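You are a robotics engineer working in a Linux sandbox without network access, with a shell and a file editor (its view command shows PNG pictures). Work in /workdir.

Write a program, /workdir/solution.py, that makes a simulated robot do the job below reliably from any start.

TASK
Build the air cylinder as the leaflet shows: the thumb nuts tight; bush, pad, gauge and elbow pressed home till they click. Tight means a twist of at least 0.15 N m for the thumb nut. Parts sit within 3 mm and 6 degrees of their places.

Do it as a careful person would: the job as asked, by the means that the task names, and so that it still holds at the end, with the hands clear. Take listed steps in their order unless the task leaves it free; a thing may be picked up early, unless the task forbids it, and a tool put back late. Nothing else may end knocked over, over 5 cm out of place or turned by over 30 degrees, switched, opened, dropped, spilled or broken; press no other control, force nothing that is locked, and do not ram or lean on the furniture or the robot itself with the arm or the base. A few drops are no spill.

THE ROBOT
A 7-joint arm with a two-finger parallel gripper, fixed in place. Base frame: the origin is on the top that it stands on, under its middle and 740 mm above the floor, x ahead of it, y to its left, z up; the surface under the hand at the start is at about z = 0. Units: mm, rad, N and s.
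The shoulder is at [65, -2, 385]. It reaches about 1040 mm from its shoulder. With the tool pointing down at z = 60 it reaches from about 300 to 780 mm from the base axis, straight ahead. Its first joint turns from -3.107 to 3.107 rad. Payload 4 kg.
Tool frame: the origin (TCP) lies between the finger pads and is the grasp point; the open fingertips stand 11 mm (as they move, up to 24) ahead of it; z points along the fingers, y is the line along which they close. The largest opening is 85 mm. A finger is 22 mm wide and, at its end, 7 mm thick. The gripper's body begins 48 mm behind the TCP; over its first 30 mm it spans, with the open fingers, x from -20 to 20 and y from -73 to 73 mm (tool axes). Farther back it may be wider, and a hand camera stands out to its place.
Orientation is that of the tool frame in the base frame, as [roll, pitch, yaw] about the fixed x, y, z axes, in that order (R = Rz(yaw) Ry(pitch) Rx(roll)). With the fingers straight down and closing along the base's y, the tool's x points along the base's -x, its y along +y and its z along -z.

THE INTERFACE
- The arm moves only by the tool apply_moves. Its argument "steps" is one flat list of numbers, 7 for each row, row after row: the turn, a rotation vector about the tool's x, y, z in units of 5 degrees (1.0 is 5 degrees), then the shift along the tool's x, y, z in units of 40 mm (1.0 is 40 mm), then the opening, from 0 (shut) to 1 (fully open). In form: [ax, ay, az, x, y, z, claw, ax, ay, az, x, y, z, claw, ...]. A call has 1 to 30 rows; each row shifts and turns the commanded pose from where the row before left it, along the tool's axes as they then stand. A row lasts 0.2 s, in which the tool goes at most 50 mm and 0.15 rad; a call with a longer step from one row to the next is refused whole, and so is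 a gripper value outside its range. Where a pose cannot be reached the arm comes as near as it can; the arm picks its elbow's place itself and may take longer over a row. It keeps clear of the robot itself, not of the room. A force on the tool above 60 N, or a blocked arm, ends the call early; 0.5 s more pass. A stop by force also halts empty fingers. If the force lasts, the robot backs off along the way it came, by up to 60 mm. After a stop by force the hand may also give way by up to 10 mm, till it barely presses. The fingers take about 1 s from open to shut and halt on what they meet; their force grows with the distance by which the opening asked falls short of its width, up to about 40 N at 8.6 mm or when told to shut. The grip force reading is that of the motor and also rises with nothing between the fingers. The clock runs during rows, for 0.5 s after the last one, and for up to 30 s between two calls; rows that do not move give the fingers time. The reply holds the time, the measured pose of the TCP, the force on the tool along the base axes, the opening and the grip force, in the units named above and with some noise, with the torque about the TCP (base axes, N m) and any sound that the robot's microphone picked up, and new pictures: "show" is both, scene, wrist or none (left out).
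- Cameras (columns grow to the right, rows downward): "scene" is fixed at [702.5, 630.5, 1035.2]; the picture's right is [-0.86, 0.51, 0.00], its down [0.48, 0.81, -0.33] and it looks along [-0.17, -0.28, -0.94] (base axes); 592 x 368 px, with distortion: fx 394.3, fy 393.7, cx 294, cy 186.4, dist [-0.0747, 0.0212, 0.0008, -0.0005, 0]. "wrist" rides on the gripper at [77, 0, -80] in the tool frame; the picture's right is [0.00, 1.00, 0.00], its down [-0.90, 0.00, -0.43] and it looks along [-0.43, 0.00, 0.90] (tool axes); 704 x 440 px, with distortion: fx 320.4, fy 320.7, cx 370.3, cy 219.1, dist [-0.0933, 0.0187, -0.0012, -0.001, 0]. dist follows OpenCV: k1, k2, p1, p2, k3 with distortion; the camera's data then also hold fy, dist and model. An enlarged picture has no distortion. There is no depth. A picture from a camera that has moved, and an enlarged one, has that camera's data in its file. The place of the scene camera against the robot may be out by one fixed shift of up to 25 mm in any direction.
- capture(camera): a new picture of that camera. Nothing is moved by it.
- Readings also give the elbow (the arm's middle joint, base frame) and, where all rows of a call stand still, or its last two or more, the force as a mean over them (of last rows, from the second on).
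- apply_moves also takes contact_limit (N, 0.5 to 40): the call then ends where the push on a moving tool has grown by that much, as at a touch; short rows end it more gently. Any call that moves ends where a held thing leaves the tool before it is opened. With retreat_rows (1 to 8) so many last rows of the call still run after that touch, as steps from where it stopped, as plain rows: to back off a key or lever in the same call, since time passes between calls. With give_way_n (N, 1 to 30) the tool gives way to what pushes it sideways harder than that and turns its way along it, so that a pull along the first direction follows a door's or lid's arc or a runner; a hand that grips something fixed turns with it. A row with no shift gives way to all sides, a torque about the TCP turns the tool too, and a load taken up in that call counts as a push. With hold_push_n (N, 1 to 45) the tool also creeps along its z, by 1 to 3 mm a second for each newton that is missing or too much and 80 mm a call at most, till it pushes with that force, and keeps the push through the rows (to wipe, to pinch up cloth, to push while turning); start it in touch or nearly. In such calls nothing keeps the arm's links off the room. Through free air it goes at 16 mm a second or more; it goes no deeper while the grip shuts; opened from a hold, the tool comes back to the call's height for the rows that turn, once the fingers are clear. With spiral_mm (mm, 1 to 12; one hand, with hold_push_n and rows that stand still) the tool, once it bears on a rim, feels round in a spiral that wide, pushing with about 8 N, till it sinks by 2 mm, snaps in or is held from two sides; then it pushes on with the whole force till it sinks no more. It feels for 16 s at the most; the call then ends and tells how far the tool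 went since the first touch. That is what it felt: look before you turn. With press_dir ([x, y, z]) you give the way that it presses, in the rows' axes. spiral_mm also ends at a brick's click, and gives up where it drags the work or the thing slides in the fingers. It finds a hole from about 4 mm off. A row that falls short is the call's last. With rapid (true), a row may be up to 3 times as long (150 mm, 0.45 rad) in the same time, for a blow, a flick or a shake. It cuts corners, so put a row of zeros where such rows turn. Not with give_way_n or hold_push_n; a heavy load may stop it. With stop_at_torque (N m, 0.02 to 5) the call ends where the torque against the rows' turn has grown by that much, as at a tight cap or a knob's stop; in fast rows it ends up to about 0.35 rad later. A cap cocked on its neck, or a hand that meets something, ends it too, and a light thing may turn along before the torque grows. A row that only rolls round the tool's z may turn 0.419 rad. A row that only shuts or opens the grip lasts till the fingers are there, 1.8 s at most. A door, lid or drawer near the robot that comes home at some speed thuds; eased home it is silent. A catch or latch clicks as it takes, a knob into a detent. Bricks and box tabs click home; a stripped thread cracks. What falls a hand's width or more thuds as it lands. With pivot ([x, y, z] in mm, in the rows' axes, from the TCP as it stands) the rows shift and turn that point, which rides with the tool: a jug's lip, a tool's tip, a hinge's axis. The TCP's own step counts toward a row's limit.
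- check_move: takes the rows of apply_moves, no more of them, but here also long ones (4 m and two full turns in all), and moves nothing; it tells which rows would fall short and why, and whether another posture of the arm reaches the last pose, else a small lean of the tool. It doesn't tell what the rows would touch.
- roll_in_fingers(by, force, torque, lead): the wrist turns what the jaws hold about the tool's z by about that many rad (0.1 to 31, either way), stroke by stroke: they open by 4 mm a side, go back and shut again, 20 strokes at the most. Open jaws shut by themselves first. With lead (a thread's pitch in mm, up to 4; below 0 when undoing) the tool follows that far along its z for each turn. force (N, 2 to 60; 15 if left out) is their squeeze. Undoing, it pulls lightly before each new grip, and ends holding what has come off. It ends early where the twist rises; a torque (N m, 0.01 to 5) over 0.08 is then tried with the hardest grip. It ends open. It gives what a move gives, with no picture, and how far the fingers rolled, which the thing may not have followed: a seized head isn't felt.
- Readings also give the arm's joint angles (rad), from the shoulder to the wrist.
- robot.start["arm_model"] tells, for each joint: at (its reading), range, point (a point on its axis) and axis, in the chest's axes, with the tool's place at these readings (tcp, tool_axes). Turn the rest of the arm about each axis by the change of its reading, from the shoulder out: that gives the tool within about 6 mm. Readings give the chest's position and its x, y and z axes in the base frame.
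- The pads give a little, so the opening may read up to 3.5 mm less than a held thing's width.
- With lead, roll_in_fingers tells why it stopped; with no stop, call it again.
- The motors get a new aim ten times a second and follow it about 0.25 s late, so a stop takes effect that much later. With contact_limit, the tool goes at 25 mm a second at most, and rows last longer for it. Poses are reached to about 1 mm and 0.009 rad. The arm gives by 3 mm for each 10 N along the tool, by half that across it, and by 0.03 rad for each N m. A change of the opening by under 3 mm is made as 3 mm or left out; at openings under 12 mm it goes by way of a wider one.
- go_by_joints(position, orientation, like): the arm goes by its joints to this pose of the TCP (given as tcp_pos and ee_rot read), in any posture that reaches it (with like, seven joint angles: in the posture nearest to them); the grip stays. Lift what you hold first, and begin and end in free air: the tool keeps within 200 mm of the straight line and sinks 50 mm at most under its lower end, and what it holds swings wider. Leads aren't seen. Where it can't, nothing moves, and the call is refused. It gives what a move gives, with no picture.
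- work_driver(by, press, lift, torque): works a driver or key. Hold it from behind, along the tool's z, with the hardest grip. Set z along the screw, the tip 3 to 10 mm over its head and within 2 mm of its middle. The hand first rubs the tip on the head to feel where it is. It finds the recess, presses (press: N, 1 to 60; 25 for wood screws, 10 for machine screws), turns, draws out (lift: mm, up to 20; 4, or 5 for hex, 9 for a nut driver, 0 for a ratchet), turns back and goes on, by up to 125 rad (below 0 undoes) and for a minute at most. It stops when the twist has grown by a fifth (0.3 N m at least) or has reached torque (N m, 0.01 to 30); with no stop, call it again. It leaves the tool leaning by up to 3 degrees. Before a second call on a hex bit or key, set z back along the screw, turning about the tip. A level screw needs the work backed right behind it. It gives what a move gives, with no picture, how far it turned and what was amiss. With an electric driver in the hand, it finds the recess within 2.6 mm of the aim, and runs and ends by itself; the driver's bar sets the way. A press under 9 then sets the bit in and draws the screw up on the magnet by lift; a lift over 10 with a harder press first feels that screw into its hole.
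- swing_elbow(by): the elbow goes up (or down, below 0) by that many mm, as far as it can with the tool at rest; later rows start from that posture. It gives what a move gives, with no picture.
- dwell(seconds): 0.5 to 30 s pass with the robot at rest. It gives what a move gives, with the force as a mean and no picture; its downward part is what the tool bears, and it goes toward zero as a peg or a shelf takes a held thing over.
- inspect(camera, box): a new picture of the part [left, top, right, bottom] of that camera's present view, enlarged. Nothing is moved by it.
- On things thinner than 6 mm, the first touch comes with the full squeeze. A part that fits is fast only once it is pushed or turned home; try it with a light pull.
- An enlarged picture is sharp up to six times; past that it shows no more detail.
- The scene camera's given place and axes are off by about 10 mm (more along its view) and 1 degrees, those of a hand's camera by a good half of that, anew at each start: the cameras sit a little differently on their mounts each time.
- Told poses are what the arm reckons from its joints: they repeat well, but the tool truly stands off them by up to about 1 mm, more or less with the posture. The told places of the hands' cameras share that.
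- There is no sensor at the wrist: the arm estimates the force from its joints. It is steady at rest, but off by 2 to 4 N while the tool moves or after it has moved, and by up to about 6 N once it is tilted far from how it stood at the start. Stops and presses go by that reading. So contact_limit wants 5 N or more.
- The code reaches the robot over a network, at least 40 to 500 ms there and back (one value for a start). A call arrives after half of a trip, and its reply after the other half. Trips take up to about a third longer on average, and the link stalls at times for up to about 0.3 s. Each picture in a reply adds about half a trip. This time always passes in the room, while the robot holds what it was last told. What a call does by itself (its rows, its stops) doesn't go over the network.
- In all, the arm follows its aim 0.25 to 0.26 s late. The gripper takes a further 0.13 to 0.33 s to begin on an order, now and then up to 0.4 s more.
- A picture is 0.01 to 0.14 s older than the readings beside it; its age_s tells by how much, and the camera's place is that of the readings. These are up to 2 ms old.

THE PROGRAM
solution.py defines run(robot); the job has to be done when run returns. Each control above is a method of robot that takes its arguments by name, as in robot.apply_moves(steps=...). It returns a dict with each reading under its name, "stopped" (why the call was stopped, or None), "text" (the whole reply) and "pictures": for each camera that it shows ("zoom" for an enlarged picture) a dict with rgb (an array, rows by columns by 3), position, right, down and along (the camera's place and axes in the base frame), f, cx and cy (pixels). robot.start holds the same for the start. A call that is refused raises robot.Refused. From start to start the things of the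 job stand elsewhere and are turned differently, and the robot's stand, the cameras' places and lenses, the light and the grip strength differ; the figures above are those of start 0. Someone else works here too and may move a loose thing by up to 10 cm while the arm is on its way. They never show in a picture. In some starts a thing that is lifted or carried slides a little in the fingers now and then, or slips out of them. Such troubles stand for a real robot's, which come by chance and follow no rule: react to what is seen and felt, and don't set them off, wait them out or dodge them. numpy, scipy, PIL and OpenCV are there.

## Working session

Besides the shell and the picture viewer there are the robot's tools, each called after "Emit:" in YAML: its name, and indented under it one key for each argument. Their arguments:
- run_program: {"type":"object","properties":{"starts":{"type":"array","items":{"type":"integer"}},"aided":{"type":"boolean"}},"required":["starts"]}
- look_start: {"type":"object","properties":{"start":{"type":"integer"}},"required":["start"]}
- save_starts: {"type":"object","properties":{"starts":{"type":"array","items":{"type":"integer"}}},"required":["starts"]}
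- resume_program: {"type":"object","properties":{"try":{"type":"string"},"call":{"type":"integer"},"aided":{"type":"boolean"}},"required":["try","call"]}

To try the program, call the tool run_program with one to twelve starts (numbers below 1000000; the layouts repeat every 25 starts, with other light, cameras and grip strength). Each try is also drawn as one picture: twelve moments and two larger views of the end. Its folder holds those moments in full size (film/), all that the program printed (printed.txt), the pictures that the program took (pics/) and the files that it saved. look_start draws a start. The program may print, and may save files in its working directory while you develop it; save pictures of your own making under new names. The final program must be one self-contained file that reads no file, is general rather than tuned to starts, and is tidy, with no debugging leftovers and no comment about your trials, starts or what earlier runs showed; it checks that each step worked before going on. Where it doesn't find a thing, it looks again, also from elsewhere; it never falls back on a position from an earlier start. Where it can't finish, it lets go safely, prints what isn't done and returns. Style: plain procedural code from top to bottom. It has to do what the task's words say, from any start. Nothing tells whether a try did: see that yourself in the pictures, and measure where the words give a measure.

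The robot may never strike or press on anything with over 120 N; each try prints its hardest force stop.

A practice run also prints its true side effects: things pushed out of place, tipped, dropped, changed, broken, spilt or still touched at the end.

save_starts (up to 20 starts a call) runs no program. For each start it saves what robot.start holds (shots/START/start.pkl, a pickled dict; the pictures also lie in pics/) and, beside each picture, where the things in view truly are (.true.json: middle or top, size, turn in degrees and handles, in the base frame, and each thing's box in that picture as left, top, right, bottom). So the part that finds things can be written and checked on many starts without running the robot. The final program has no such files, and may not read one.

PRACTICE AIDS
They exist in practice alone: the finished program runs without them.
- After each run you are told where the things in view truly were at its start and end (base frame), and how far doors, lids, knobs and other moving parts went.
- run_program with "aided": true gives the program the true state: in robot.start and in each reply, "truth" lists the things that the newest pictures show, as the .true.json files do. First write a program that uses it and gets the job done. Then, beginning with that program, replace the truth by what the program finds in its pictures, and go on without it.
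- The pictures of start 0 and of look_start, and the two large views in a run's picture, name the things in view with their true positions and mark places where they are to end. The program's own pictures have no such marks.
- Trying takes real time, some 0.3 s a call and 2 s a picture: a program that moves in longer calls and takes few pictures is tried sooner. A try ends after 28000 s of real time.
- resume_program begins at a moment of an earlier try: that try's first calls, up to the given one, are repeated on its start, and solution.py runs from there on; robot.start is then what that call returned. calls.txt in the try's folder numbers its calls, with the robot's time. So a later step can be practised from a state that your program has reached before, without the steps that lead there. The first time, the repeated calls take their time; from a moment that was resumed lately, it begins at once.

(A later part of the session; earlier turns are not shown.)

```bash
cd /workdir && cat src/p0_geo.py src/p1_things.py
```

```text
"""Builds the air cylinder: finds the fixture and the parts with the hand camera, then fits them in the leaflet's order.

Lengths are in mm. A pose is a 4 x 4 matrix. A shape is a list of solids, each turned or drawn along its own z.
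"""
import itertools

import cv2
import numpy as np

X, Y, Z = np.eye(3)
PI = np.pi
S = {}


# ---------------------------------------------------------------- poses

def unit(v):
    return v / (np.linalg.norm(v, axis=-1, keepdims=True) + 1e-12)


def wrap(angle):
    return (angle + PI) % (2 * PI) - PI


def frame(at=(0, 0, 0), turn=(0, 0, 0)):
    """The pose at a point, turned by a rotation vector."""
    T = np.eye(4)
    T[:3, :3] = cv2.Rodrigues(np.array(turn, float))[0]
    T[:3, 3] = at
    return T


def spin(axis, angle):
    return frame(turn=axis * angle)


def inv(T):
    U = np.eye(4)
    U[:3, :3] = T[:3, :3].T
    U[:3, 3] = -T[:3, :3].T @ T[:3, 3]
    return U


def apply(T, points):
    return np.asarray(points, float) @ T[:3, :3].T + T[:3, 3]


def turn_of(T):
    return cv2.Rodrigues(np.ascontiguousarray(T[:3, :3]))[0].ravel()


def angle_between(a, b):
    return np.arccos(np.clip(unit(a) @ unit(b), -1, 1))


def swing(a, b):
    """The shortest turn that takes direction a to direction b."""
    axis = np.cross(a, b)
    return spin(unit(axis) if np.linalg.norm(axis) > 1e-9 else X, angle_between(a, b))


def placed(T, at):
    U = T.copy()
    U[:3, 3] = at
    return U


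def heading(v):
    return np.arctan2(v[1], v[0])


def circle(count):
    a = np.arange(count) * 2 * PI / count
    return np.c_[np.cos(a), np.sin(a), 0 * a]


# ---------------------------------------------------------------- shapes

def solid(colour, outer, bore=None, corners=None, at=(0, 0, 0), turn=(0, 0, 0)):
    """Outer and bore are lists of (z, radius). With corners it is a prism; with one outer pair, a flat mark."""
    return dict(colour=colour, outer=np.array(outer, float), bore=None if bore is None else np.array(bore, float),
                corners=None if corners is None else np.array(corners, float), pose=frame(at, turn))


def block(colour, low, high, bore=None):
    (x0, y0, z0), (x1, y1, z1) = low, high
    return solid(colour, [(z0, 1), (z1, 1)], bore, [(x0, y0), (x1, y0), (x1, y1), (x0, y1)])


def moved(shape, T):
    return [dict(s, pose=T @ s['pose']) for s in shape]


def sides(s):
    return zip(s['corners'], np.roll(s['corners'], -1, 0))


def inside(s, P, margin=0.0):
    """Which of the points, given in the solid's own frame, lie in it."""
    z, rho = P[..., 2], np.hypot(P[..., 0], P[..., 1])
    ok = (z > s['outer'][0, 0] + margin) & (z < s['outer'][-1, 0] - margin)
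    if s['corners'] is None:
        ok &= rho < np.interp(z, *s['outer'].T) - margin
    else:
        for a, b in sides(s):
            n = unit(np.array([b[1] - a[1], a[0] - b[0]]))
            ok &= P[..., 0] * n[0] + P[..., 1] * n[1] < a @ n - margin
    if s['bore'] is not None:
        ok &= rho > np.interp(z, *s['bore'].T) + margin
    return ok


def bounds(s):
    c = s['outer'][:, 1].max() * np.array([[-1, -1], [1, 1]]) if s['corners'] is None else s['corners']
    return np.r_[c.min(0), s['outer'][0, 0]], np.r_[c.max(0), s['outer'][-1, 0]]


def hidden(shape, P, eye):
    """Which of the points the shape hides from the eye."""
    out = np.zeros(len(P), bool)
    for s in shape:
        if s['colour'] in SEE_THROUGH or len(s['outer']) == 1:
            continue
        U = inv(s['pose'])
        p = apply(U, P)
        d = unit(apply(U, eye) - p) + 1e-9
        a, b = ((end - p) / d for end in bounds(s))
        near, far = np.minimum(a, b).max(1).clip(0), np.maximum(a, b).min(1)
        k = np.flatnonzero((far > near + 0.2) & ~out)
        if len(k):
            t = near[k, None] + (far - near)[k, None] * np.linspace(0.2, 0.99, 12) ** 2
            out[k] = inside(s, p[k, None] + t[..., None] * d[k, None], 0.08).any(1)
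    return out


def spread(a, b, step):
    """Evenly spaced points between a and b."""
    n = max(1, round(np.linalg.norm(b - a) / step))
    return a + np.outer((np.arange(n) + 0.5) / n, b - a)


def outline(shape, eye, step, screens=()):
    """Points on the edges that the eye sees, and the edges' directions there."""
    points, tangents = [], []
    for s in shape:
        eye_here, outer = apply(inv(s['pose']), eye), s['outer']
        rings, lines = [] if s['bore'] is None else list(s['bore']), []
        if s['corners'] is None:
            rings += list(outer)
            for (z0, r0), (z1, r1) in zip(outer, outer[1:]):
                c = (r0 + (r1 - r0) / (z1 - z0) * (eye_here[2] - z0)) / (np.hypot(*eye_here[:2]) + 1e-9)
                if z1 - z0 > 2.5 and abs(c) < 1:
                    for a in heading(eye_here) + np.arccos(c) * np.array([-1, 1]):
                        out = np.array([np.cos(a), np.sin(a), 0])
                        lines.append((r0 * out + z0 * Z, r1 * out + z1 * Z))
        else:
            for a, b in sides(s):
                lines += [(np.r_[a, z], np.r_[b, z]) for z in outer[:, 0]]
                lines.append((np.r_[a, outer[0, 0]], np.r_[a, outer[-1, 0]]))
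        pieces = [(spread(a, b, step), unit(b - a)) for a, b in lines]
        for z, r in rings:
            out = circle(max(8, int(2 * PI * r / step)))
            pieces.append((r * out + z * Z, out[:, [1, 0, 2]] * [-1, 1, 0]))
        points.append(apply(s['pose'], np.vstack([p for p, _ in pieces])))
        tangents.append(np.vstack([d + 0 * p for p, d in pieces]) @ s['pose'][:3, :3].T)
    points, tangents = np.vstack(points), np.vstack(tangents)
    seen = ~hidden([*shape, *screens], points, eye)
    return points[seen], tangents[seen]


def skin(shape, step):
    """Points about a step apart on the shape's surface, with their normals and the number of their solid."""
    rows = []
    for number, s in enumerate(shape):
        if len(s['outer']) == 1:
            continue
        pieces = []
        if s['corners'] is None:
            bore = s['outer'][[0, -1]] * [1, 0] if s['bore'] is None else s['bore']
            profile = np.vstack([s['outer'], bore[::-1], s['outer'][:1]])
            for a, b in zip(profile, profile[1:]):
                dz, dr = unit(b - a)
                for z, r in spread(a, b, step):
                    if r > 0 and np.linalg.norm(b - a) > 0.3 * step:
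                        out = circle(max(6, int(2 * PI * r / step)))
                        pieces.append((r * out + z * Z, dz * out - dr * Z))
        else:
            low, high = bounds(s)
            for a, b in sides(s):
                for z in spread(low[2:], high[2:], step):
                    pieces.append((spread(np.r_[a, z], np.r_[b, z], step), unit(np.cross(np.r_[b - a, 0], Z))))
            xs, ys = (spread(low[i:i + 1], high[i:i + 1], step) for i in (0, 1))
            sheet = np.stack(np.meshgrid(xs, ys, (low[2] + high[2]) / 2), -1).reshape(-1, 3)
            sheet = sheet[inside(s, sheet)] * [1, 1, 0]
            pieces += [(sheet + low[2] * Z, -Z), (sheet + high[2] * Z, Z)]
        for p, n in pieces:
            rows.append(np.c_[apply(s['pose'], p), (n + 0 * p) @ s['pose'][:3, :3].T, np.full(len(p), number)])
    rows = np.vstack(rows)
    for s in shape:
        rows = rows[~inside(s, apply(inv(s['pose']), rows[:, :3] + 0.2 * rows[:, 3:6]))]
    return rows[:, :3], rows[:, 3:6], rows[:, 6].astype(int)


# ---------------------------------------------------------------- the things of the job

SEE_THROUGH = ('glass', 'wire')
RODS = [(-31, -31), (31, 31), (31, -31), (-31, 31)]
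HEXAGON = circle(6)[:, [1, 0]][::-1]
FORWARD = dict(at=(0, 0, 27.7), turn=(PI / 2, 0, 0))

# Each shape stands as in the finished cylinder, with its foot at z = 0. The fixture's y points to the leaflet.
SHAPES = dict(
    fixture=[block('board', (-97, -52, 0), (97, 52, 8)), block('steel', (-39, -39, 8), (39, 39, 30)),
             block('steel', (-92, -14.8, 8), (-39, 14.8, 30)), block('steel', (39, -14.8, 8), (92, 14.8, 30)),
             solid('steel', [(31.5, 22.6), (34, 22.6), (36, 20.4)]),
             solid('black', [(30, 4.5)], at=(-76, 0, 0)), solid('black', [(30, 5.5)], at=(76, 0, 0)),
             *[solid('steel', [(30, 2.8), (124.8, 2.8), (126.3, 2)], at=(x, y, 0)) for x, y in RODS],
             *[solid('steel', [(8.8, 5.5)], at=(x, y, 0)) for x in (-84, 84) for y in (-38, 38)]],
    barrel=[solid('glass', [(0, 27), (70, 27)], [(0, 23.5), (70, 23.5)])],
    piston=[solid('steel', [(0, 21), (1, 21.8), (4, 21.8)]), solid('black', [(4, 22.5), (9.5, 22.5)]),
            solid('steel', [(9.5, 21.8), (14, 21.8)]), solid('steel', [(14, 6), (121, 6), (122, 5)]),
            solid('steel', [(122, 4), (129.7, 4), (131, 2.7)])],
    tube=[solid('blue', [(0, 12.5), (20, 12.5)], [(0, 8), (1.5, 6.5), (18.5, 6.5), (20, 8)])],
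    ring=[solid('orange', [(0, 11.5), (10, 11.5)], [(0, 7.7), (1.2, 6.5), (8.8, 6.5), (10, 7.7)])],
    spring=[solid('wire', [(0.5, 16.5), (42.5, 16.5)], [(0.5, 14.3), (42.5, 14.3)])],
    cap=[solid('red', [(0, 20.4), (2, 22.6), (6, 22.6)], [(0, 9.3), (6, 9.3)]),
         block('red', (-40, -40, 6), (40, 40, 22), [(6, 9.3), (22, 9.3)]),
         solid('red', [(22, 15), (34, 15)], [(22, 9.3), (34, 9.3)]),
         *[solid('black', [(22, 3.8)], at=(x, y, 0)) for x, y in RODS]],
    nut=[solid('brass', [(0, 7), (9, 7)], [(0, 4.5), (1.2, 3.3), (9, 3.3)]),
         solid('brass', [(9, 11.2), (21, 11.2)], [(9, 3.3), (21, 3.3)])],
    bush=[solid('brass', [(0, 8), (1, 9), (16, 9)], [(0, 7.5), (1, 6.5), (16, 6.5)]),
          solid('brass', [(16, 14), (25, 14)], [(16, 6.5), (25, 6.5)])],
    pad=[solid('black', [(0, 9), (10, 9)], [(0, 4.2), (10, 4.2)]), solid('black', [(10, 16), (17.6, 16), (20, 13.5)])],
    gauge=[solid('brass', [(0, 3), (1, 4), (11, 4)]), solid('brass', [(11, 1), (17.5, 1)], corners=8 * HEXAGON),
           solid('black', [(18, 18), (33.7, 18)]), solid('white', [(33.7, 16.5), (34, 16.5)])],
    elbow=[solid('brass', [(0, 4), (1, 5), (11, 5)]), solid('brass', [(11, 1), (16, 1)], corners=9.3 * HEXAGON),
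           solid('black', [(16, 8), (37, 8)]), solid('black', [(0, 6.5), (18, 6.5)], **FORWARD),
           solid('red', [(18, 6.2), (20, 6.2)], [(18, 3), (20, 3)], **FORWARD)])

# The tilts, in degrees, at which each part comes to rest on a flat top, the usual ones more than once.
RESTS = dict(barrel=[0, 0, 0, 12, 90], piston=[0, 0, 98], tube=[0, 0, 0, 90], ring=[0, 0, 35, 90], spring=[0, 0, 90],
             cap=[0, 0, 0, 0, 0, 180], nut=[0, 0, 90, 180], bush=[0, 0, 90, 180], pad=[0, 0, 90, 180],
             gauge=[0, 0, 90, 180], elbow=[90, 94, 159, 180])

# The leaflet and the wall in the fixture's frame; the robot's stand and column in the base frame.
LEAFLET = [solid('white', [(-215, 1), (215, 1)], corners=[(0, 232), (0, 400), (-275, 400), (-275, 335)],
                 turn=(0, PI / 2, 0))]
STAND = [block('black', (-90, -145, 96), (135, 212, 145)), solid('black', [(0, 125), (20, 125)]),
         solid('black', [(20, 60), (96, 60)], at=(0, 0, 0)), solid('white', [(145, 60), (440, 60)], at=(60, 0, 0))]
```

```bash
cd /workdir && cat src/p2_arm.py
```

```text
# ---------------------------------------------------------------- the arm

SHOULDER = np.array([60.0, 0, 385])
UPPER_ARM, FOREARM, WRIST_TO_TCP = 420.8, 314.3, 309.5
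WIDEST = 85.0
DOWN = spin(X, PI)


def call(control, **arguments):
    """Uses one of the robot's controls and keeps the readings."""
    reply = getattr(S['robot'], control)(**arguments)
    if 'tcp_pos' in reply:
        take_readings(reply)
    return reply


def take_readings(reply):
    roll, pitch, yaw = reply['ee_rot']
    S['tool'] = frame(reply['tcp_pos'], Z * yaw) @ spin(Y, pitch) @ spin(X, roll)
    S['width'], S['force'] = reply['grip_width'], np.array(reply['wrist_force'], float)
    S['joints'] = np.array(reply['joint angles'], float)


def wrist_roll(T):
    """The last joint's angle with the elbow upright, or None where the arm cannot take the pose."""
    w = T[:3, 3] - WRIST_TO_TCP * T[:3, 2] - SHOULDER
    span, out = np.linalg.norm(w), np.hypot(w[0], w[1])
    if not 262 < span < 722 or out < 170 or abs(heading(w)) > 2.9:
        return None
    bend = np.arccos((span ** 2 - UPPER_ARM ** 2 - FOREARM ** 2) / (2 * UPPER_ARM * FOREARM))
    lean = np.arctan2(out, w[2]) - np.arctan2(FOREARM * np.sin(bend), UPPER_ARM + FOREARM * np.cos(bend))
    M = (spin(Z, heading(w)) @ spin(Y, lean + bend))[:3, :3].T @ T[:3, :3]
    if lean < 0.1 or not 0.25 < np.arccos(np.clip(M[2, 2], -1, 1)) < 1.95 or abs(heading(M[:2, 2])) > 1.7:
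        return None
    return np.arctan2(M[2, 1], M[2, 0])


def links(joints):
    """The tool's pose, and a point on and the direction of each joint's axis."""
    model, T, points, axes = S['robot'].start['arm_model'], frame(SHOULDER * Z), [], []
    for point, axis, change in zip(np.array(model['point']), unit(np.array(model['axis'])), joints - model['at']):
        points.append(apply(T, point))
        axes.append(T[:3, :3] @ axis)
        R = spin(axis, change)
        T = T @ placed(R, point - R[:3, :3] @ point)
    tool = frame(model['tcp'])
    tool[:3, :3] = np.transpose(model['tool_axes'])
    return T @ tool, np.array(points), np.array(axes)


def joints_along(way, joints):
    """The joint angles after the way, gone with the least joint motion; None if a joint or the elbow has no room."""
    low, high = np.transpose(S['robot'].start['arm_model']['range'])
    for goal in way:
        for _ in range(2):
            T, points, axes = links(joints)
            J = np.c_[np.cross(axes, T[:3, 3] - points), axes].T
            step = J.T @ np.linalg.solve(J @ J.T + 1e-6 * np.eye(6), np.r_[(goal - T)[:3, 3], turn_of(goal @ inv(T))])
            joints = joints + step
        if (joints < low + 0.05).any() or (joints > high - 0.05).any() or abs(step).max() > 0.03:
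            return None
        if min(((S['room'] - p) ** 2).sum(1).min() for p in (points[3], (points[3] + points[5]) / 2)) < 85 ** 2:
            return None
    return joints


def fingertip(width):
    """How far the fingertips stand ahead of the TCP at this opening."""
    return np.sqrt(57.5 ** 2 - (width / 2 - 5.7) ** 2) - 33.1


def hand_boxes(width):
    """The hand as (low, high) corners in the tool frame; the first two boxes are the pads."""
    tip, h = fingertip(width), width / 2
    fingers = [(11, h, h + 6.8, tip - 37.5, tip), (8, h + 6, h + 13, tip - 42, tip - 6),
               (13.5, h, h + 22, tip - 50, tip - 40), (13.5, h, h + 32, tip - 64, tip - 44),
               (20, 0, h + 32 + 0.22 * (WIDEST - width), -64, tip - 58)]
    boxes = [box for x, y0, y1, z0, z1 in fingers
             for box in ([(-x, y0, z0), (x, y1, z1)], [(-x, -y1, z0), (x, -y0, z1)])]
    body = 62 + 0.14 * width
    return np.array(boxes + [[(-20, -body, -103), (20, body, -48)], [(-38, -38, -145), (38, 38, -90)],
                             [(-56, -14, -126), (-30, 14, -86)], [(35, -15, -125), (96, 15, -78)],
                             [(25, -50, -172), (77, 50, -140)], [(-46, -46, -360), (46, 46, -140)]], float)


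def gap(T, boxes, points):
    """The least distance, up to 40, from boxes that ride on the pose T to the points."""
    P = apply(inv(T), points)
    P = P[((P > boxes[:, 0].min(0) - 40) & (P < boxes[:, 1].max(0) + 40)).all(1)].astype(np.float32)
    least = 40.0
    for low, high in boxes.astype(np.float32) if len(P) else ():
        d = np.maximum(low - P, P - high)
        least = min(least, (np.linalg.norm(d.clip(0), axis=1) + d.max(1).clip(None, 0)).min())
    return least


def clearance(T, boxes, points):
    """The same, with the table taken into account."""
    lowest = T[2, 3] + (boxes * T[2, :3]).min(1).sum(1).min()
    return min(lowest - S['table'], gap(T, boxes, points))


def between(A, B, count):
    """Poses along the straight way from A (left out) to B."""
    turn = turn_of(inv(A) @ B)
    return [placed(A @ frame(turn=turn * t), A[:3, 3] + t * (B[:3, 3] - A[:3, 3]))
            for t in np.arange(1, count + 1) / count]


def follow(poses, opening=None, stride=40, rest=0, **options):
    """Takes the tool through the poses; returns why it stopped early, or None."""
    S['opening'] = S['opening'] if opening is None else float(np.clip(opening, 0, WIDEST))
    claw, rows, here = S['opening'] / WIDEST, [], S['tool']
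    for goal in poses:
        step = inv(here) @ goal
        count = int(max(np.linalg.norm(step[:3, 3]) / stride, np.linalg.norm(turn_of(step)) / 0.13)) + 1
        for pose in between(here, goal, count):
            step, here = inv(here) @ pose, pose
            rows.append([*np.degrees(turn_of(step)) / 5, *step[:3, 3] / 40, claw])
    rows += [[0, 0, 0, 0, 0, 0, claw]] * rest
    for i in range(0, len(rows), 30):
        stopped = call('apply_moves', steps=[float(x) for row in rows[i:i + 30] for x in row], **options)['stopped']
        if stopped:
            return stopped
    return None


def polar(T, roll):
    """A pose as bearing, radius and height about the first joint, lean (two numbers) and twist."""
    at = T[:3, 3] - SHOULDER * X
    R = spin(Z, -heading(at)) @ T
    lean = swing(-Z, R[:3, 2])
    twist = heading((inv(lean) @ R)[:3, 0])
    return np.array([heading(at), np.hypot(at[0], at[1]), at[2], *turn_of(lean)[:2], roll + wrap(twist - roll)])


def from_polar(c):
    return frame(SHOULDER * X, Z * c[0]) @ frame((c[1], 0, c[2]), (c[3], c[4], 0)) @ spin(Z, c[5]) @ DOWN


def route(goal, boxes, points, then=()):
    """The lowest free way to the goal (up, across and down) from which the arm can go on through further poses."""
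    start = S['tool']
    a, b = polar(start, S['joints'][6]), polar(goal, S['joints'][6])
    twists = [b[5] + k * 2 * PI for k in (0, -1, 1) if abs(b[5] + k * 2 * PI) < 4.2]
    room = [clearance(T, boxes, points) - 1 for T in (start, goal)]
    for twist, rise in itertools.product(twists, (None, 0, 30, 60, 100, 150, 220, 300)):
        b[5] = twist
        corners = [a, b] if rise is None else [a, *[np.r_[c[:2], max(a[2], b[2]) + rise, c[3:]] for c in (a, b)], b]
        way = []
        for c, d in zip(corners, corners[1:]):
            length = np.abs(d - c) * [max(c[1], d[1]), 1, 1, 300, 300, 200]
            count = int(np.linalg.norm(length) / 22) + (length.max() > 1e-6)
            way += [from_polar(c + (d - c) * (i + 1) / count) for i in range(count)]
        if all(clearance(T, boxes, points) > min(18, *(r + 0.1 * np.linalg.norm((T - end)[:3, 3])
                                                       for r, end in zip(room, (start, goal))))
               for T in way[len(way) // 2:] + way[:len(way) // 2]):
            if joints_along([*way, *then], S['joints']) is not None:
                return way
    return None


def thin_out(way):
    """Drops poses that lie so close to their neighbours that one row can cover them."""
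    kept = [S['tool']]
    for T, after in zip(way, way[1:]):
        step, on = inv(kept[-1]) @ after, after[:3, 3] - T[:3, 3]
        if (np.linalg.norm(step[:3, 3]) > 46 or np.linalg.norm(turn_of(step)) > 0.129
                or angle_between(T[:3, 3] - kept[-1][:3, 3], on) > 0.5):
            kept.append(T)
    return kept[1:] + way[-1:]


def load_boxes():
    """The hand as it is now, with what it holds."""
    boxes = hand_boxes(S['width'])
    if S['held']:
        P = apply(S['held']['grip'], cloud(S['held']['kind']))
        boxes = np.vstack([boxes, [[P.min(0), P.max(0)]]])
    return boxes


def travel(goal, opening=None, rest=1, then=()):
    """Takes the tool to the goal clear of everything known; returns whether it got there."""
    boxes = load_boxes() if opening is None else np.vstack([load_boxes(), hand_boxes(opening)[:10]])
    way = route(goal, boxes, obstacles(), then)
    if way is None:
        return False
    if follow(thin_out(way), opening, stride=47, rest=rest):
        raise RuntimeError('the arm met something on its way')
    return np.linalg.norm((S['tool'] - goal)[:3, 3]) < 8


def straighten_arm():
    """Goes to a high, open place and sets the elbow upright there."""
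    bearing = heading(S['fixture'][:3, 3] - SHOULDER)
    for twist in (0, 1.5, -1.5, S['joints'][6]):
        T = from_polar([bearing, 440, 330, 0, 0, twist])
        if travel(T):
            like = [bearing, 0.45, 0, 1.45, 0, 1.24, twist]
            try:
                call('go_by_joints', position=T[:3, 3].tolist(), orientation=[PI, 0, float(heading(T[:3, 0]))],
                     like=[float(q) for q in like])
            except S['robot'].Refused:
                call('swing_elbow', by=200)
            return


def cloud(kind):
    """Points on the surface of a thing, in its own frame."""
    if ('cloud', kind) not in S:
        S['cloud', kind] = skin(SHAPES[kind], 5 if kind == 'fixture' else 3.5)[0]
    return S['cloud', kind]


def obstacles(leave_out=None):
    """Points on everything that the hand has to keep clear of."""
    return np.vstack([S['room'], S['clutter'], *[apply(t['pose'], cloud(t['kind'])) for t in S['things']
                                                 if t is not leave_out and t is not S['held']]])
```

```bash
cd /workdir && cat src/p3_see.py
```

```text
# ---------------------------------------------------------------- pictures

# Mean and spread of log(red / green), log(blue / green) and log(brightness), all taken against the table's green.
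COLOURS = dict(
    table=[(0, 0, -0.05), (0.04, 0.04, 0.28)], board=[(0.25, 0.14, -0.13), (0.04, 0.04, 0.2)],
    steel=[(0.2, 0.05, 0.3), (0.06, 0.06, 0.35)], white=[(0.18, 0.12, 0.72), (0.05, 0.05, 0.18)],
    black=[(0.18, 0.03, -0.75), (0.08, 0.09, 0.42)], blue=[(-0.17, 0.6, 0), (0.12, 0.15, 0.42)],
    orange=[(0.73, -0.54, 0.42), (0.12, 0.2, 0.35)], red=[(1.02, 0, 0.2), (0.24, 0.08, 0.4)],
    brass=[(0.32, -0.34, 0), (0.13, 0.18, 0.6)], glass=[(0.08, 0.12, -0.05), (0.06, 0.045, 0.2)],
    wire=[(0.18, 0.06, 0.14), (0.05, 0.06, 0.3)])
NAMES = list(COLOURS)
UNSEEN = 64 ** 3
SIGHT = np.array([0, -0.2, 0.98])


def camera_pose(shot):
    u, _, v = np.linalg.svd(np.c_[shot['right'], shot['down'], shot['along']])
    T = np.eye(4)
    T[:3, :3], T[:3, 3] = u @ v, shot['position']
    return T


def camera(view):
    return view['tool'] @ S['mount']


def project(view, P):
    return P[..., :2] / P[..., 2:] * view['f'] + view['centre']


def picture(point, size):
    """An enlarged picture, about size mm high, round a point."""
    lens, P = S['lens'], apply(inv(S['tool'] @ S['mount']), point)
    x = P[:2] / P[2]
    u, v = x * (1 + lens['dist'][0] * (x @ x) + lens['dist'][1] * (x @ x) ** 2) * lens['f'] + (lens['cx'], lens['cy'])
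    rows, columns = lens['rgb'].shape[:2]
    high = np.clip(size * lens['f'] / P[2], rows / 6, rows)
    wide = high * columns / rows
    left, top = np.clip(u - wide / 2, 0, columns - wide), np.clip(v - high / 2, 0, rows - high)
    shot = call('inspect', camera='wrist', box=[int(n) for n in (left, top, left + wide, top + high)])['pictures']['zoom']
    return dict(tool=camera_pose(shot) @ inv(S['told mount']), rgb=shot['rgb'], f=shot['f'],
                centre=np.array([shot['cx'], shot['cy']]), scale=shot['f'] / P[2], width=S['width'])


def look_from(point, wish, distance, roll=None):
    """Puts the camera about that far from the point, as near to the wished direction and wrist roll as it can."""
    roll = 0.7 * S['joints'][6] if roll is None else roll
    sight = S['mount'][:3, :3] @ unit(SIGHT)
    ways = [unit(wish)] + [np.sin(a) * out + np.cos(a) * Z for a in (0.12, 0.3, 0.5, 0.7, 0.9) for out in circle(12)]
    choices = sorted(itertools.product(ways, (1, 1.25, 1.6)), key=lambda c: angle_between(c[0], wish) + c[1])
    boxes, points, tries = load_boxes(), obstacles(), 0
    for way, farther in choices:
        eye = point + way * distance * farther
        ray = placed(swing(Z, -way), eye)
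        if gap(ray, np.array([[(-5, -5, 0), (5, 5, distance * farther - 70)]]), points) < 3:
            continue
        poses = [swing(-Z, -way) @ spin(Z, yaw) @ DOWN @ swing(sight, Z) for yaw in np.arange(16) * PI / 8]
        poses = [placed(R, eye - R[:3, :3] @ S['mount'][:3, 3]) for R in poses]
        poses = [(T, r) for T, r in zip(poses, map(wrist_roll, poses)) if r is not None and abs(r) < 2.8]
        for T, _ in sorted(poses, key=lambda c: abs(c[1] - roll) + angle_between(c[0][:3, 2], -Z)):
            if clearance(T, boxes, points) > 25:
                tries += 1
                if tries > 25 or travel(T, rest=2):
                    return tries <= 25
    return False


def learn_colours(views):
    """Tabulates, for every pixel colour, how much likelier each paint is than the table or a board."""
    rgb = np.vstack([v['rgb'][::3, ::3].reshape(-1, 3) for v in views]) + 8.0
    hue = np.log(rgb[:, [0, 2]] / rgb[:, 1:2])
    green = (hue.sum(1) < -0.19) & (hue[:, 0] < 0.04) & (hue[:, 1] > -0.45) & (rgb[:, 1] > 50)
    if green.mean() < 0.03:
        return False
    levels = np.arange(64) * 4 + 9.5
    c = np.log(np.stack(np.meshgrid(levels, levels, levels, indexing='ij'), -1).reshape(-1, 3)
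               / np.median(rgb[green], 0)).astype(np.float32)
    c = np.c_[c[:, 0] - c[:, 1], c[:, 2] - c[:, 1], c.max(1)]
    likely = {name: np.exp(-0.5 * (((c - mean) / spread_) ** 2).sum(1)) / np.prod(spread_)
              for name, (mean, spread_) in COLOURS.items()}
    ground = (likely['table'] + likely['board']) / 2 + 4
    odds = np.array([np.log((likely[name] + 0.15 * ground) / ground).clip(None, 2.5) for name in NAMES])
    S['odds'] = np.c_[odds, np.zeros(len(NAMES))].astype(np.float16)
    return True


def hand_shape(view):
    return moved([block('black', *box) for box in hand_boxes(view['width'])[:10]], view['tool'])


def coarse(view):
    """A picture as searches use it: colour codes with the fingers blanked, and blurred edge directions."""
    if 'coarse' not in view:
        shrink = min(1.0, 2.0 / view['scale'])
        rgb = cv2.resize(view['rgb'], None, fx=shrink, fy=shrink, interpolation=cv2.INTER_AREA)
        small = dict(f=view['f'] * shrink, centre=(view['centre'] + 0.5) * shrink - 0.5)
        smooth = cv2.GaussianBlur(rgb.astype(np.float32), (0, 0), 0.7)
        code = (smooth / 4).astype(np.int32) @ np.array([4096, 64, 1], np.int32)
        dx, dy = (cv2.Sobel(np.log(smooth + 25), -1, *d) / 8 for d in ((1, 0), (0, 1)))
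        edges = np.stack([(dx * dx - dy * dy).sum(2), 2 * (dx * dy).sum(2)], -1)
        edges /= np.linalg.norm(edges, axis=2, keepdims=True) + 0.002
        blank = np.zeros(code.shape, np.uint8)
        for box in hand_boxes(view['width'])[:8]:
            P = apply(inv(S['mount']), list(itertools.product(*(box + [[-2], [2]]).T)))
            P[:, 2] = P[:, 2].clip(5)
            cv2.fillConvexPoly(blank, cv2.convexHull(project(small, P).astype(np.int32)), 1)
        blank[[0, -1]], blank[:, [0, -1]] = 1, 1
        code[blank > 0], edges[blank > 0] = UNSEEN, 0
        view['coarse'] = dict(small, code=code, edges=cv2.GaussianBlur(edges, (0, 0), 1.3).astype(np.float16))
    return view['coarse']


def pixels(small, P):
    """Rows and columns of points in the camera's frame; what falls outside lands on the blank border."""
    rows, columns = small['code'].shape
    depth = small['f'] / P[..., 2].clip(1)
    return ((P[..., 1] * depth + small['centre'][1] + 0.5).clip(0, rows - 1).astype(np.int32),
            (P[..., 0] * depth + small['centre'][0] + 0.5).clip(0, columns - 1).astype(np.int32))


# ---------------------------------------------------------------- matching shapes to pictures

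def sphere(count):
    z, a = 1 - (2 * np.arange(count) + 1) / count, np.arange(count) * 2.39996
    return np.c_[np.sqrt(1 - z * z) * np.cos(a), np.sqrt(1 - z * z) * np.sin(a), z]


ASPECTS = sphere(240)


def aspect(kind, number):
    """Samples of what a thing shows from one side: surface point, paint, edge point and edge direction."""
    if ('skin', kind) not in S:
        S['skin', kind] = skin(SHAPES[kind], 4 if kind == 'fixture' else 2)
    if ('aspect', kind, number) not in S:
        shape, eye, count = SHAPES[kind], 600 * ASPECTS[number], 160 if kind == 'fixture' else 56
        points, normals, owner = S['skin', kind]
        share = (normals @ ASPECTS[number]).clip(0)
        share[share > 0] *= ~hidden(shape, (points + 0.2 * normals)[share > 0], eye)
        picks = np.searchsorted(np.cumsum(share) / share.sum(), (np.arange(count) + 0.5) / count)
        edge, along = outline(shape, eye, 2)
        k = np.linspace(0, len(edge) - 1, count).astype(int)
        paints = [NAMES.index(shape[i]['colour']) for i in owner[picks]]
        S['aspect', kind, number] = np.c_[points[picks], paints, edge[k], along[k]].astype(np.float32)
    return S['aspect', kind, number]


def match(kind, poses, views):
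    """How well the pictures agree with the thing at each of many poses: by colour, and by edges."""
    colour, edge, weight = np.zeros((3, len(poses)))
    for view in views:
        small, C = coarse(view), (inv(camera(view)) @ poses).astype(np.float32)
        k = np.flatnonzero(small['code'][pixels(small, C[:, :3, :3] @ middle(kind) + C[:, :3, 3])] != UNSEEN)
        if not len(k):
            continue
        R, t = C[k, :3, :3], C[k, None, :3, 3]
        numbers, which = np.unique((-(t @ R)[:, 0] @ ASPECTS.T).argmax(1), return_inverse=True)
        samples = np.array([aspect(kind, n) for n in numbers])[which]
        R = R.transpose(0, 2, 1)
        code = small['code'][pixels(small, samples[..., :3] @ R + t)]
        P, D = samples[..., 4:7] @ R + t, samples[..., 7:] @ R
        du, dv = (D[..., i] * P[..., 2] - P[..., i] * D[..., 2] for i in (0, 1))
        e = small['edges'][pixels(small, P)].astype(np.float32)
        colour[k] += S['odds'][samples[..., 3].astype(int), code].mean(1, np.float32)
        edge[k] += ((e[..., 0] * (dv * dv - du * du) - e[..., 1] * 2 * du * dv) / (du * du + dv * dv + 1e-6)).mean(1)
        weight[k] += (code != UNSEEN).mean(1)
    return colour / (weight + 0.2), edge / (weight + 0.2)


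def merit(kind, poses, views):
    colour, edge = match(kind, poses, views)
    return 0.25 * colour + edge


def middle(kind):
    return Z * (30 if kind == 'fixture' else max(s['outer'][-1, 0] for s in SHAPES[kind]) / 2)


def turns(vectors):
    """Rotation matrices of many rotation vectors."""
    a = np.linalg.norm(vectors, axis=1)[:, None, None]
    K = np.cross(np.eye(3), unit(vectors)[:, None])
    return np.eye(3) + np.sin(a) * K + (1 - np.cos(a)) * K @ K


def climb(kind, poses, views, shift, turn, rounds=8, brood=24):
    """Improves each pose by ever smaller random changes; returns the poses, best first, and their merits."""
    for size in np.geomspace(1, 0.12, rounds):
        young = np.repeat(poses, brood, 0)
        change = S['dice'].normal(size=(len(young), 6)) * size * np.r_[shift, turn]
        change[::brood] = 0
        centre = young[:, :3, :3] @ middle(kind) + young[:, :3, 3]
        young[:, :3, :3] = turns(change[:, 3:]) @ young[:, :3, :3]
        young[:, :3, 3] = centre + change[:, :3] - young[:, :3, :3] @ middle(kind)
        merits = merit(kind, young, views).reshape(-1, brood)
        poses = young[np.arange(len(poses)) * brood + merits.argmax(1)]
    order = np.argsort(-merits.max(1))
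    return poses[order], merits.max(1)[order]


def measure(view, shape, T, reach, screens=()):
    """Finds the shape's edges in a picture within reach mm of where the pose T puts them.

    Gives points of the shape, the planes through the camera on which they were seen, and weights."""
    C = inv(camera(view)) @ T
    step = max(1.0, 3 / view['scale'])
    P, D = outline(shape, inv(C)[:3, 3], step, moved([*hand_shape(view), *screens], inv(T)))
    seen = apply(C, P)
    uv = project(view, seen)
    k = (uv > 4).all(1) & (uv < np.array(view['rgb'].shape[1::-1]) - 5).all(1) & (seen[:, 2] > 20)
    if k.sum() < 8:
        return None
    P, uv = P[k], uv[k]
    along = unit(project(view, apply(C, P + 0.1 * D[k])) - uv)
    across = along[:, ::-1] * [1, -1]
    reach = max(1.5, reach * view['f'] / seen[k, 2].mean())
    t = np.arange(-int(reach) - 3, int(reach) + 4.0)
    smooth = cv2.GaussianBlur(view['rgb'].astype(np.float32), (0, 0), 0.8)
    spots = uv[:, None] + t[:, None] * across[:, None]
    line = sum(cv2.remap(smooth, (spots + s * along[:, None]).astype(np.float32), None, cv2.INTER_LINEAR,
                         borderMode=cv2.BORDER_REPLICATE) for s in (-1.5, 0, 1.5)) / 3
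    slope = np.linalg.norm(line[:, 2:] - line[:, :-2], axis=2) / 2
    a, b, c, t = slope[:, :-2], slope[:, 1:-1], slope[:, 2:], t[2:-2]
    appeal = np.where((b >= a) & (b > c), np.sqrt(b), 0) * np.exp(-0.7 * (t / reach) ** 2)
    best = np.arange(len(uv)), appeal.argmax(1)
    a, b, c = a[best], b[best], c[best]
    uv = uv + (t[best[1]] + np.clip(0.5 * (a - c) / (a - 2 * b + c - 1e-6), -0.5, 0.5))[:, None] * across
    planes = unit(np.cross(np.c_[uv - view['centre'], np.full(len(uv), view['f'])], np.c_[along, np.zeros(len(uv))]))
    return dict(view=view, points=P, planes=planes, weights=(appeal[best] > 0) * b * b / (b * b + 12),
                trust=step / 5 / max(0.12, 0.35 / view['scale']) ** 2)


def solve(found, T, prior, pivot, slack, tolerance, with_mount=False):
    """The pose that best explains measured edges, held to the prior pose by a slack in shift and turn."""
    stiffness = 1 / np.r_[slack, [10, 10, 20, 0.03, 0.03, 0.03] if with_mount else [1e-6] * 6] ** 2
    for _ in range(4):
        centre = apply(T, pivot)
        H = np.diag(stiffness)
        g = stiffness * np.r_[centre - apply(prior, pivot), turn_of(T @ inv(prior)), np.zeros(6)]
        for m in found:
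            eye, P = camera(m['view']), apply(T, m['points'])
            seen, N = apply(inv(eye), P), m['planes'] @ eye[:3, :3].T
            m['miss'] = (m['planes'] * seen).sum(1)
            J = np.c_[N, np.cross(P - centre, N), -m['planes'], np.cross(m['planes'], seen)]
            w = m['weights'] * m['trust'] / (1 + (m['miss'] / tolerance) ** 2) ** 2
            H, g = H + J.T @ (J * w[:, None]), g + J.T @ (w * m['miss'])
        x = -np.linalg.solve(H, g)
        T = frame(centre + x[:3], x[3:6]) @ frame(-centre) @ T
        if with_mount:
            S['mount'] = S['mount'] @ frame(x[6:9], x[9:])
    return T


def fit(views, shape, T, slack, pivot=(0, 0, 0), reaches=(2.5, 1.5, 0.8, 0.5), screens=(), prior=None):
    """Refines a pose on the edges; also tells what share of the outline lies on one."""
    prior = T if prior is None else prior
    for reach in reaches:
        found = [m for m in (measure(view, shape, T, reach, screens) for view in views) if m]
        if not found:
            return T, 0.0
        T = solve(found, T, prior, pivot, slack, max(0.4, 0.7 * reach))
    return T, np.concatenate([m['weights'] * (abs(m['miss']) < max(0.45, 0.9 / m['view']['scale'])) for m in found]).mean()
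```

```bash
cd /workdir && cat src/p4_find.py src/p9_run.py
```

```text
# ---------------------------------------------------------------- finding the fixture

def ground_points(view, rows, columns, height):
    """Where pixels of a coarse picture lie, if they show something at that height."""
    small, eye = coarse(view), camera(view)
    rays = np.c_[np.c_[columns, rows] - small['centre'], np.full(len(rows), small['f'])] @ eye[:3, :3].T
    return eye[:3, 3] + rays * ((height - eye[2, 3]) / rays[:, 2].clip(None, -1))[:, None]


def spot_fixture(view):
    """Searches one picture for the fixture; returns its pose and how well the edges agree."""
    steel = S['odds'][NAMES.index('steel')][coarse(view)['code']].astype(np.float32)
    spots = ground_points(view, *np.nonzero(cv2.blur(steel, (25, 25)) > -0.2), 30)
    spots = np.unique(np.round(spots[:, :2] / 9), axis=0) * 9
    if len(spots) < 4:
        return np.eye(4), 0.0
    best = []
    for yaw in np.arange(20) * PI / 20:
        poses = np.tile(spin(Z, yaw), (len(spots), 1, 1))
        poses[:, :2, 3] = spots
        best += list(poses[np.argsort(-merit('fixture', poses, [view]))[:2]])
    poses, _ = climb('fixture', np.array(best), [view], (5, 5, 5), (0, 0, 0.08), rounds=10)
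    return max((fit([view], SHAPES['fixture'], T, (9, 9, 15, 0.01, 0.01, 0.1)) for T in poses[:3]), key=lambda f: f[1])


def find_fixture(scene):
    """Looks round the middle of the scene camera's view till the fixture is seen."""
    centre = scene['position'] - scene['along'] * scene['position'][2] / scene['along'][2]
    eye = centre + 500 * unit(Z - scene['along'])
    for offset in [np.zeros(3), *230 * circle(6)]:
        point = centre + offset
        if look_from(point, eye - point, np.linalg.norm(eye - point)):
            view = picture(point, 460)
            if learn_colours([view]):
                T, agreement = spot_fixture(view)
                note('fixture', T[:3, 3], agreement)
                if agreement > 0.5:
                    return T
    raise RuntimeError('the fixture was not found')


def calibrate(T):
    """Measures the fixture from all round, which also gives the camera's true place on the hand."""
    found, shape = [], SHAPES['fixture']
    for roll, way in zip((-2, -2, 0, 0, 2, 2)[::1 if S['joints'][6] < 0 else -1], circle(6)[[0, 3, 1, 4, 2, 5]]):
        point = apply(T, (0, 0, 40))
        if not look_from(point, Z + 0.4 * way, 330, roll):
            continue
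        view = picture(point, 230)
        start = np.array([T] * 6)
        guess = climb('fixture', start, [view], (3, 3, 5) if len(found) > 2 else (7, 7, 9), (0, 0, 0.02), 12)[0][0]
        own, agreement = fit([view], shape, guess, (9, 9, 15, 0.01, 0.01, 0.05))
        note('view', own[:3, 3], agreement)
        if agreement > 0.4:
            found.append(measure(view, shape, own, 0.6))
            for tolerance in (30, 10, 3, 1, 0.5) if len(found) > 2 else ():
                T = solve(found, T, upright(T), (0, 0, 0), (30, 30, 30, 1e-3, 1e-3, 0.1), tolerance, with_mount=True)
            T = T if len(found) > 2 else upright(own)
    if len(found) < 4:
        raise RuntimeError('the fixture could not be measured')
    return upright(T), [m['view'] for m in found]


def upright(T):
    return frame(T[:3, 3], Z * heading(T[:3, 0]))


def facing_leaflet(T, scene):
    """Of the fixture's two ways round, the one that has the white leaflet behind it in the scene picture."""
    face = np.array([(x, 245 + 0.4 * z, z) for x in range(-180, 181, 20) for z in range(10, 200, 20)])
    lens = dict(f=scene['f'], centre=(scene['cx'], scene['cy']))

    def whiteness(U):
        uv = project(lens, apply(inv(camera_pose(scene)) @ U, face)).astype(np.float32)
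        return cv2.remap(scene['rgb'], uv[None], None, cv2.INTER_NEAREST).min(2).mean()

    note('white', whiteness(T), whiteness(T @ spin(Z, PI)))
    return max(T, T @ spin(Z, PI), key=whiteness)


def facing_ports(T, views):
    """Of the fixture's two ways round, the one with the narrower port on the left."""
    ports = [s for s in SHAPES['fixture'] if s['colour'] == 'black']

    def agreement(U):
        return fit(views, ports, U, [1e-3] * 6, reaches=(0.6,), screens=moved(SHAPES['fixture'], U))[1]

    note('ports', agreement(T), agreement(T @ spin(Z, PI)))
    return T @ spin(Z, PI) if agreement(T @ spin(Z, PI)) > agreement(T) + 0.15 else T


def furnish(T):
    """Notes the fixture's pose, and with it the leaflet and the wall behind it."""
    wall = [(x, 400, z) for x in range(-900, 900, 30) for z in range(0, 900, 30)]
    S['fixture'], S['room'] = T, np.vstack([skin(STAND, 12)[0], apply(T, np.vstack([skin(LEAFLET, 14)[0], wall]))])


# ---------------------------------------------------------------- finding the parts

def survey(skew=0.0):
    """Pictures of the whole work area, each patch of it from two sides."""
    T, views = S['fixture'], []
    patches = [(x, y) for y, xs in ((-190, (-390, -130, 130, 390)), (110, (390, 130, -130, -390))) for x in xs]
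    for (x, y), side in itertools.product(patches, (0, 1)):
        point = apply(T, (x, y, 0))
        wish = T[:3, :3] @ (Z + 0.4 * spin(Z, skew + (-0.5, -2.6)[side])[:3, 0])
        if np.linalg.norm(point) > 140 and look_from(point, wish, 470):
            views.append(picture(point, 340))
    return views


def paint_odds(points, views):
    """For each paint, its mean odds at the points over the pictures; and how many pictures show each point."""
    total, count = np.zeros((len(NAMES), len(points)), np.float32), np.zeros(len(points))
    for view in views:
        code = coarse(view)['code'][pixels(coarse(view), apply(inv(camera(view)), points))]
        k = np.flatnonzero(code != UNSEEN)
        total[:, k] += S['odds'][:, code[k]]
        count[k] += 1
    return total / count.clip(1), count


def floor_plan(centre, reach):
    """A 4 mm grid over the work area, as far as it lies within reach of a centre."""
    xs, ys = np.arange(-620, 620, 4.0), np.arange(-400, 340, 4.0)
    x, y, _ = apply(inv(S['fixture']), centre)
    plan = np.stack(np.meshgrid(xs[abs(xs - x) < reach], ys[abs(ys - y) < reach], 0, indexing='ij'), -1)[:, :, 0]
    return apply(S['fixture'], plan)


def spots(views, centre, reach):
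    """Places where something small stands out from the table and the boards, and the odds of each paint there."""
    plan, found = floor_plan(centre, reach), []
    for height in (6, 16, 26, 74):
        points = plan.reshape(-1, 3) + height * Z
        odds, count = paint_odds(points, views)
        if height == 6:
            odd = ((odds[:2].max(0) < -1.2) | (count == 0)).reshape(plan.shape[:2]).astype(np.uint8)
            small = cv2.morphologyEx(odd, cv2.MORPH_OPEN, cv2.getStructuringElement(cv2.MORPH_ELLIPSE, (27, 27))) == 0
        k = small.ravel() & (count > 0) & (odds[2:].max(0) > 0.1)
        for s in moved([*LEAFLET, *SHAPES['fixture'][1:4]], S['fixture']):
            k &= ~inside(s, apply(inv(s['pose']), points), -4)
        found.append(np.c_[points[k], odds.T[k]])
    return np.vstack(found)


def rest_poses(kind, count):
    """Random ways in which the thing may stand or lie, on the table or on a board."""
    dice = S['dice']
    tilt = np.where(dice.random(count) < 0.75, dice.choice(RESTS[kind], count), dice.uniform(0, 180, count))
    poses = np.tile(np.eye(4), (count, 1, 1))
    yaw, roll = dice.uniform(0, 2 * PI, (2, count))
    poses[:, :3, :3] = turns(np.outer(yaw, Z)) @ turns(np.outer(np.radians(tilt), Y)) @ turns(np.outer(roll, Z))
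    poses[:, 2, 3] = dice.choice([0, 0, 9], count) - (poses[:, 2, :3] @ cloud(kind)[::3].T).min(1)
    return poses


def search(kind, views, places):
    """Likely poses of a part among the places, best first, each with its merit."""
    paints = [NAMES.index(s['colour']) for s in SHAPES[kind] if len(s['outer']) > 1]
    paints = paints[:1] if kind == 'piston' else paints[1:-1] if kind == 'elbow' else paints
    odds = places[:, 3:][:, paints].max(1)
    odds[places[:, 2] > cloud(kind)[:, 2].max() + 12] = -1
    peaks, free = [], odds > 0.1
    while free.any() and len(peaks) < 40:
        peaks.append(places[np.flatnonzero(free)[odds[free].argmax()], :3])
        free &= np.linalg.norm(places[:, :2] - peaks[-1][:2], axis=1) > 25
    starts, count = [], 900 if kind in ('piston', 'elbow', 'cap') else 350
    for peak in peaks:
        near = places[(np.linalg.norm(places[:, :2] - peak[:2], axis=1) <= 25) & (odds > 0.1), :3]
        poses, anchors = rest_poses(kind, count), near[S['dice'].integers(len(near), size=count)]
        points = cloud(kind)[S['dice'].integers(len(cloud(kind)), size=(count, 8))] @ poses[:, :3, :3].transpose(0, 2, 1)
        level = abs(points[..., 2] + poses[:, 2, 3:] - anchors[:, 2:]).argmin(1)
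        poses[:, :2, 3] = (anchors - points[np.arange(count), level])[:, :2]
        starts += list(poses[np.argsort(-merit(kind, poses, facing(views, peak)))[:4]])
    if not starts:
        return []
    turn = [0.08 if kind == 'piston' else 0.2] * 3
    poses, _ = climb(kind, np.array(starts), views, (4, 4, 2), turn, 5, 16)
    poses, merits = climb(kind, poses[:24], views, (2, 2, 2), turn, 10, 24)
    best = []
    for T, value in zip(poses, merits):
        if -3 < apply(T, cloud(kind))[:, 2].min() < 14 and not any(overlap(kind, T, kind, U) for U, _ in best):
            best.append((T, value))
    return best


def facing(views, point):
    """The pictures that show a point."""
    return [v for v in views if coarse(v)['code'][pixels(coarse(v), apply(inv(camera(v)), point))] != UNSEEN]


def overlap(kind, T, other, U):
    """Whether two things would take up the same room."""
    if np.linalg.norm(apply(T, middle(kind)) - apply(U, middle(other))) > 130:
        return False
    return any(np.any([inside(dict(s, bore=None), apply(inv(B @ s['pose']) @ A, cloud(a)), -0.5)
                       for s in SHAPES[b]], 0).mean() > 0.2 for a, A, b, B in ((kind, T, other, U), (other, U, kind, T)))


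def prepare(robot):
    """Finds the fixture and measures the camera's place on the hand."""
    S.clear()
    lens = robot.start['pictures']['wrist']
    take_readings(robot.start)
    mount = inv(S['tool']) @ camera_pose(lens)
    S.update({'told mount': mount}, robot=robot, lens=lens, mount=mount, opening=WIDEST, held=None, things=[],
             room=skin(STAND, 12)[0], clutter=np.zeros((0, 3)), table=280, dice=np.random.default_rng(0))
    follow([placed(S['tool'], [*S['tool'][:2, 3], max(370, S['tool'][2, 3])])])
    scene = robot.start['pictures']['scene']
    furnish(facing_leaflet(upright(find_fixture(scene)), scene))
    S['table'] = 150
    T, views = calibrate(S['fixture'])
    furnish(facing_ports(T, views))
    return views


def run(robot):
    cal = prepare(robot)
    views = survey()
    keep('survey', cal=cal, views=views)
    note('fix', S['fixture'][:3, 3], np.degrees(heading(S['fixture'][:3, 0])), 'mount', (inv(S['told mount']) @ S['mount'])[:3, 3], len(views))
```

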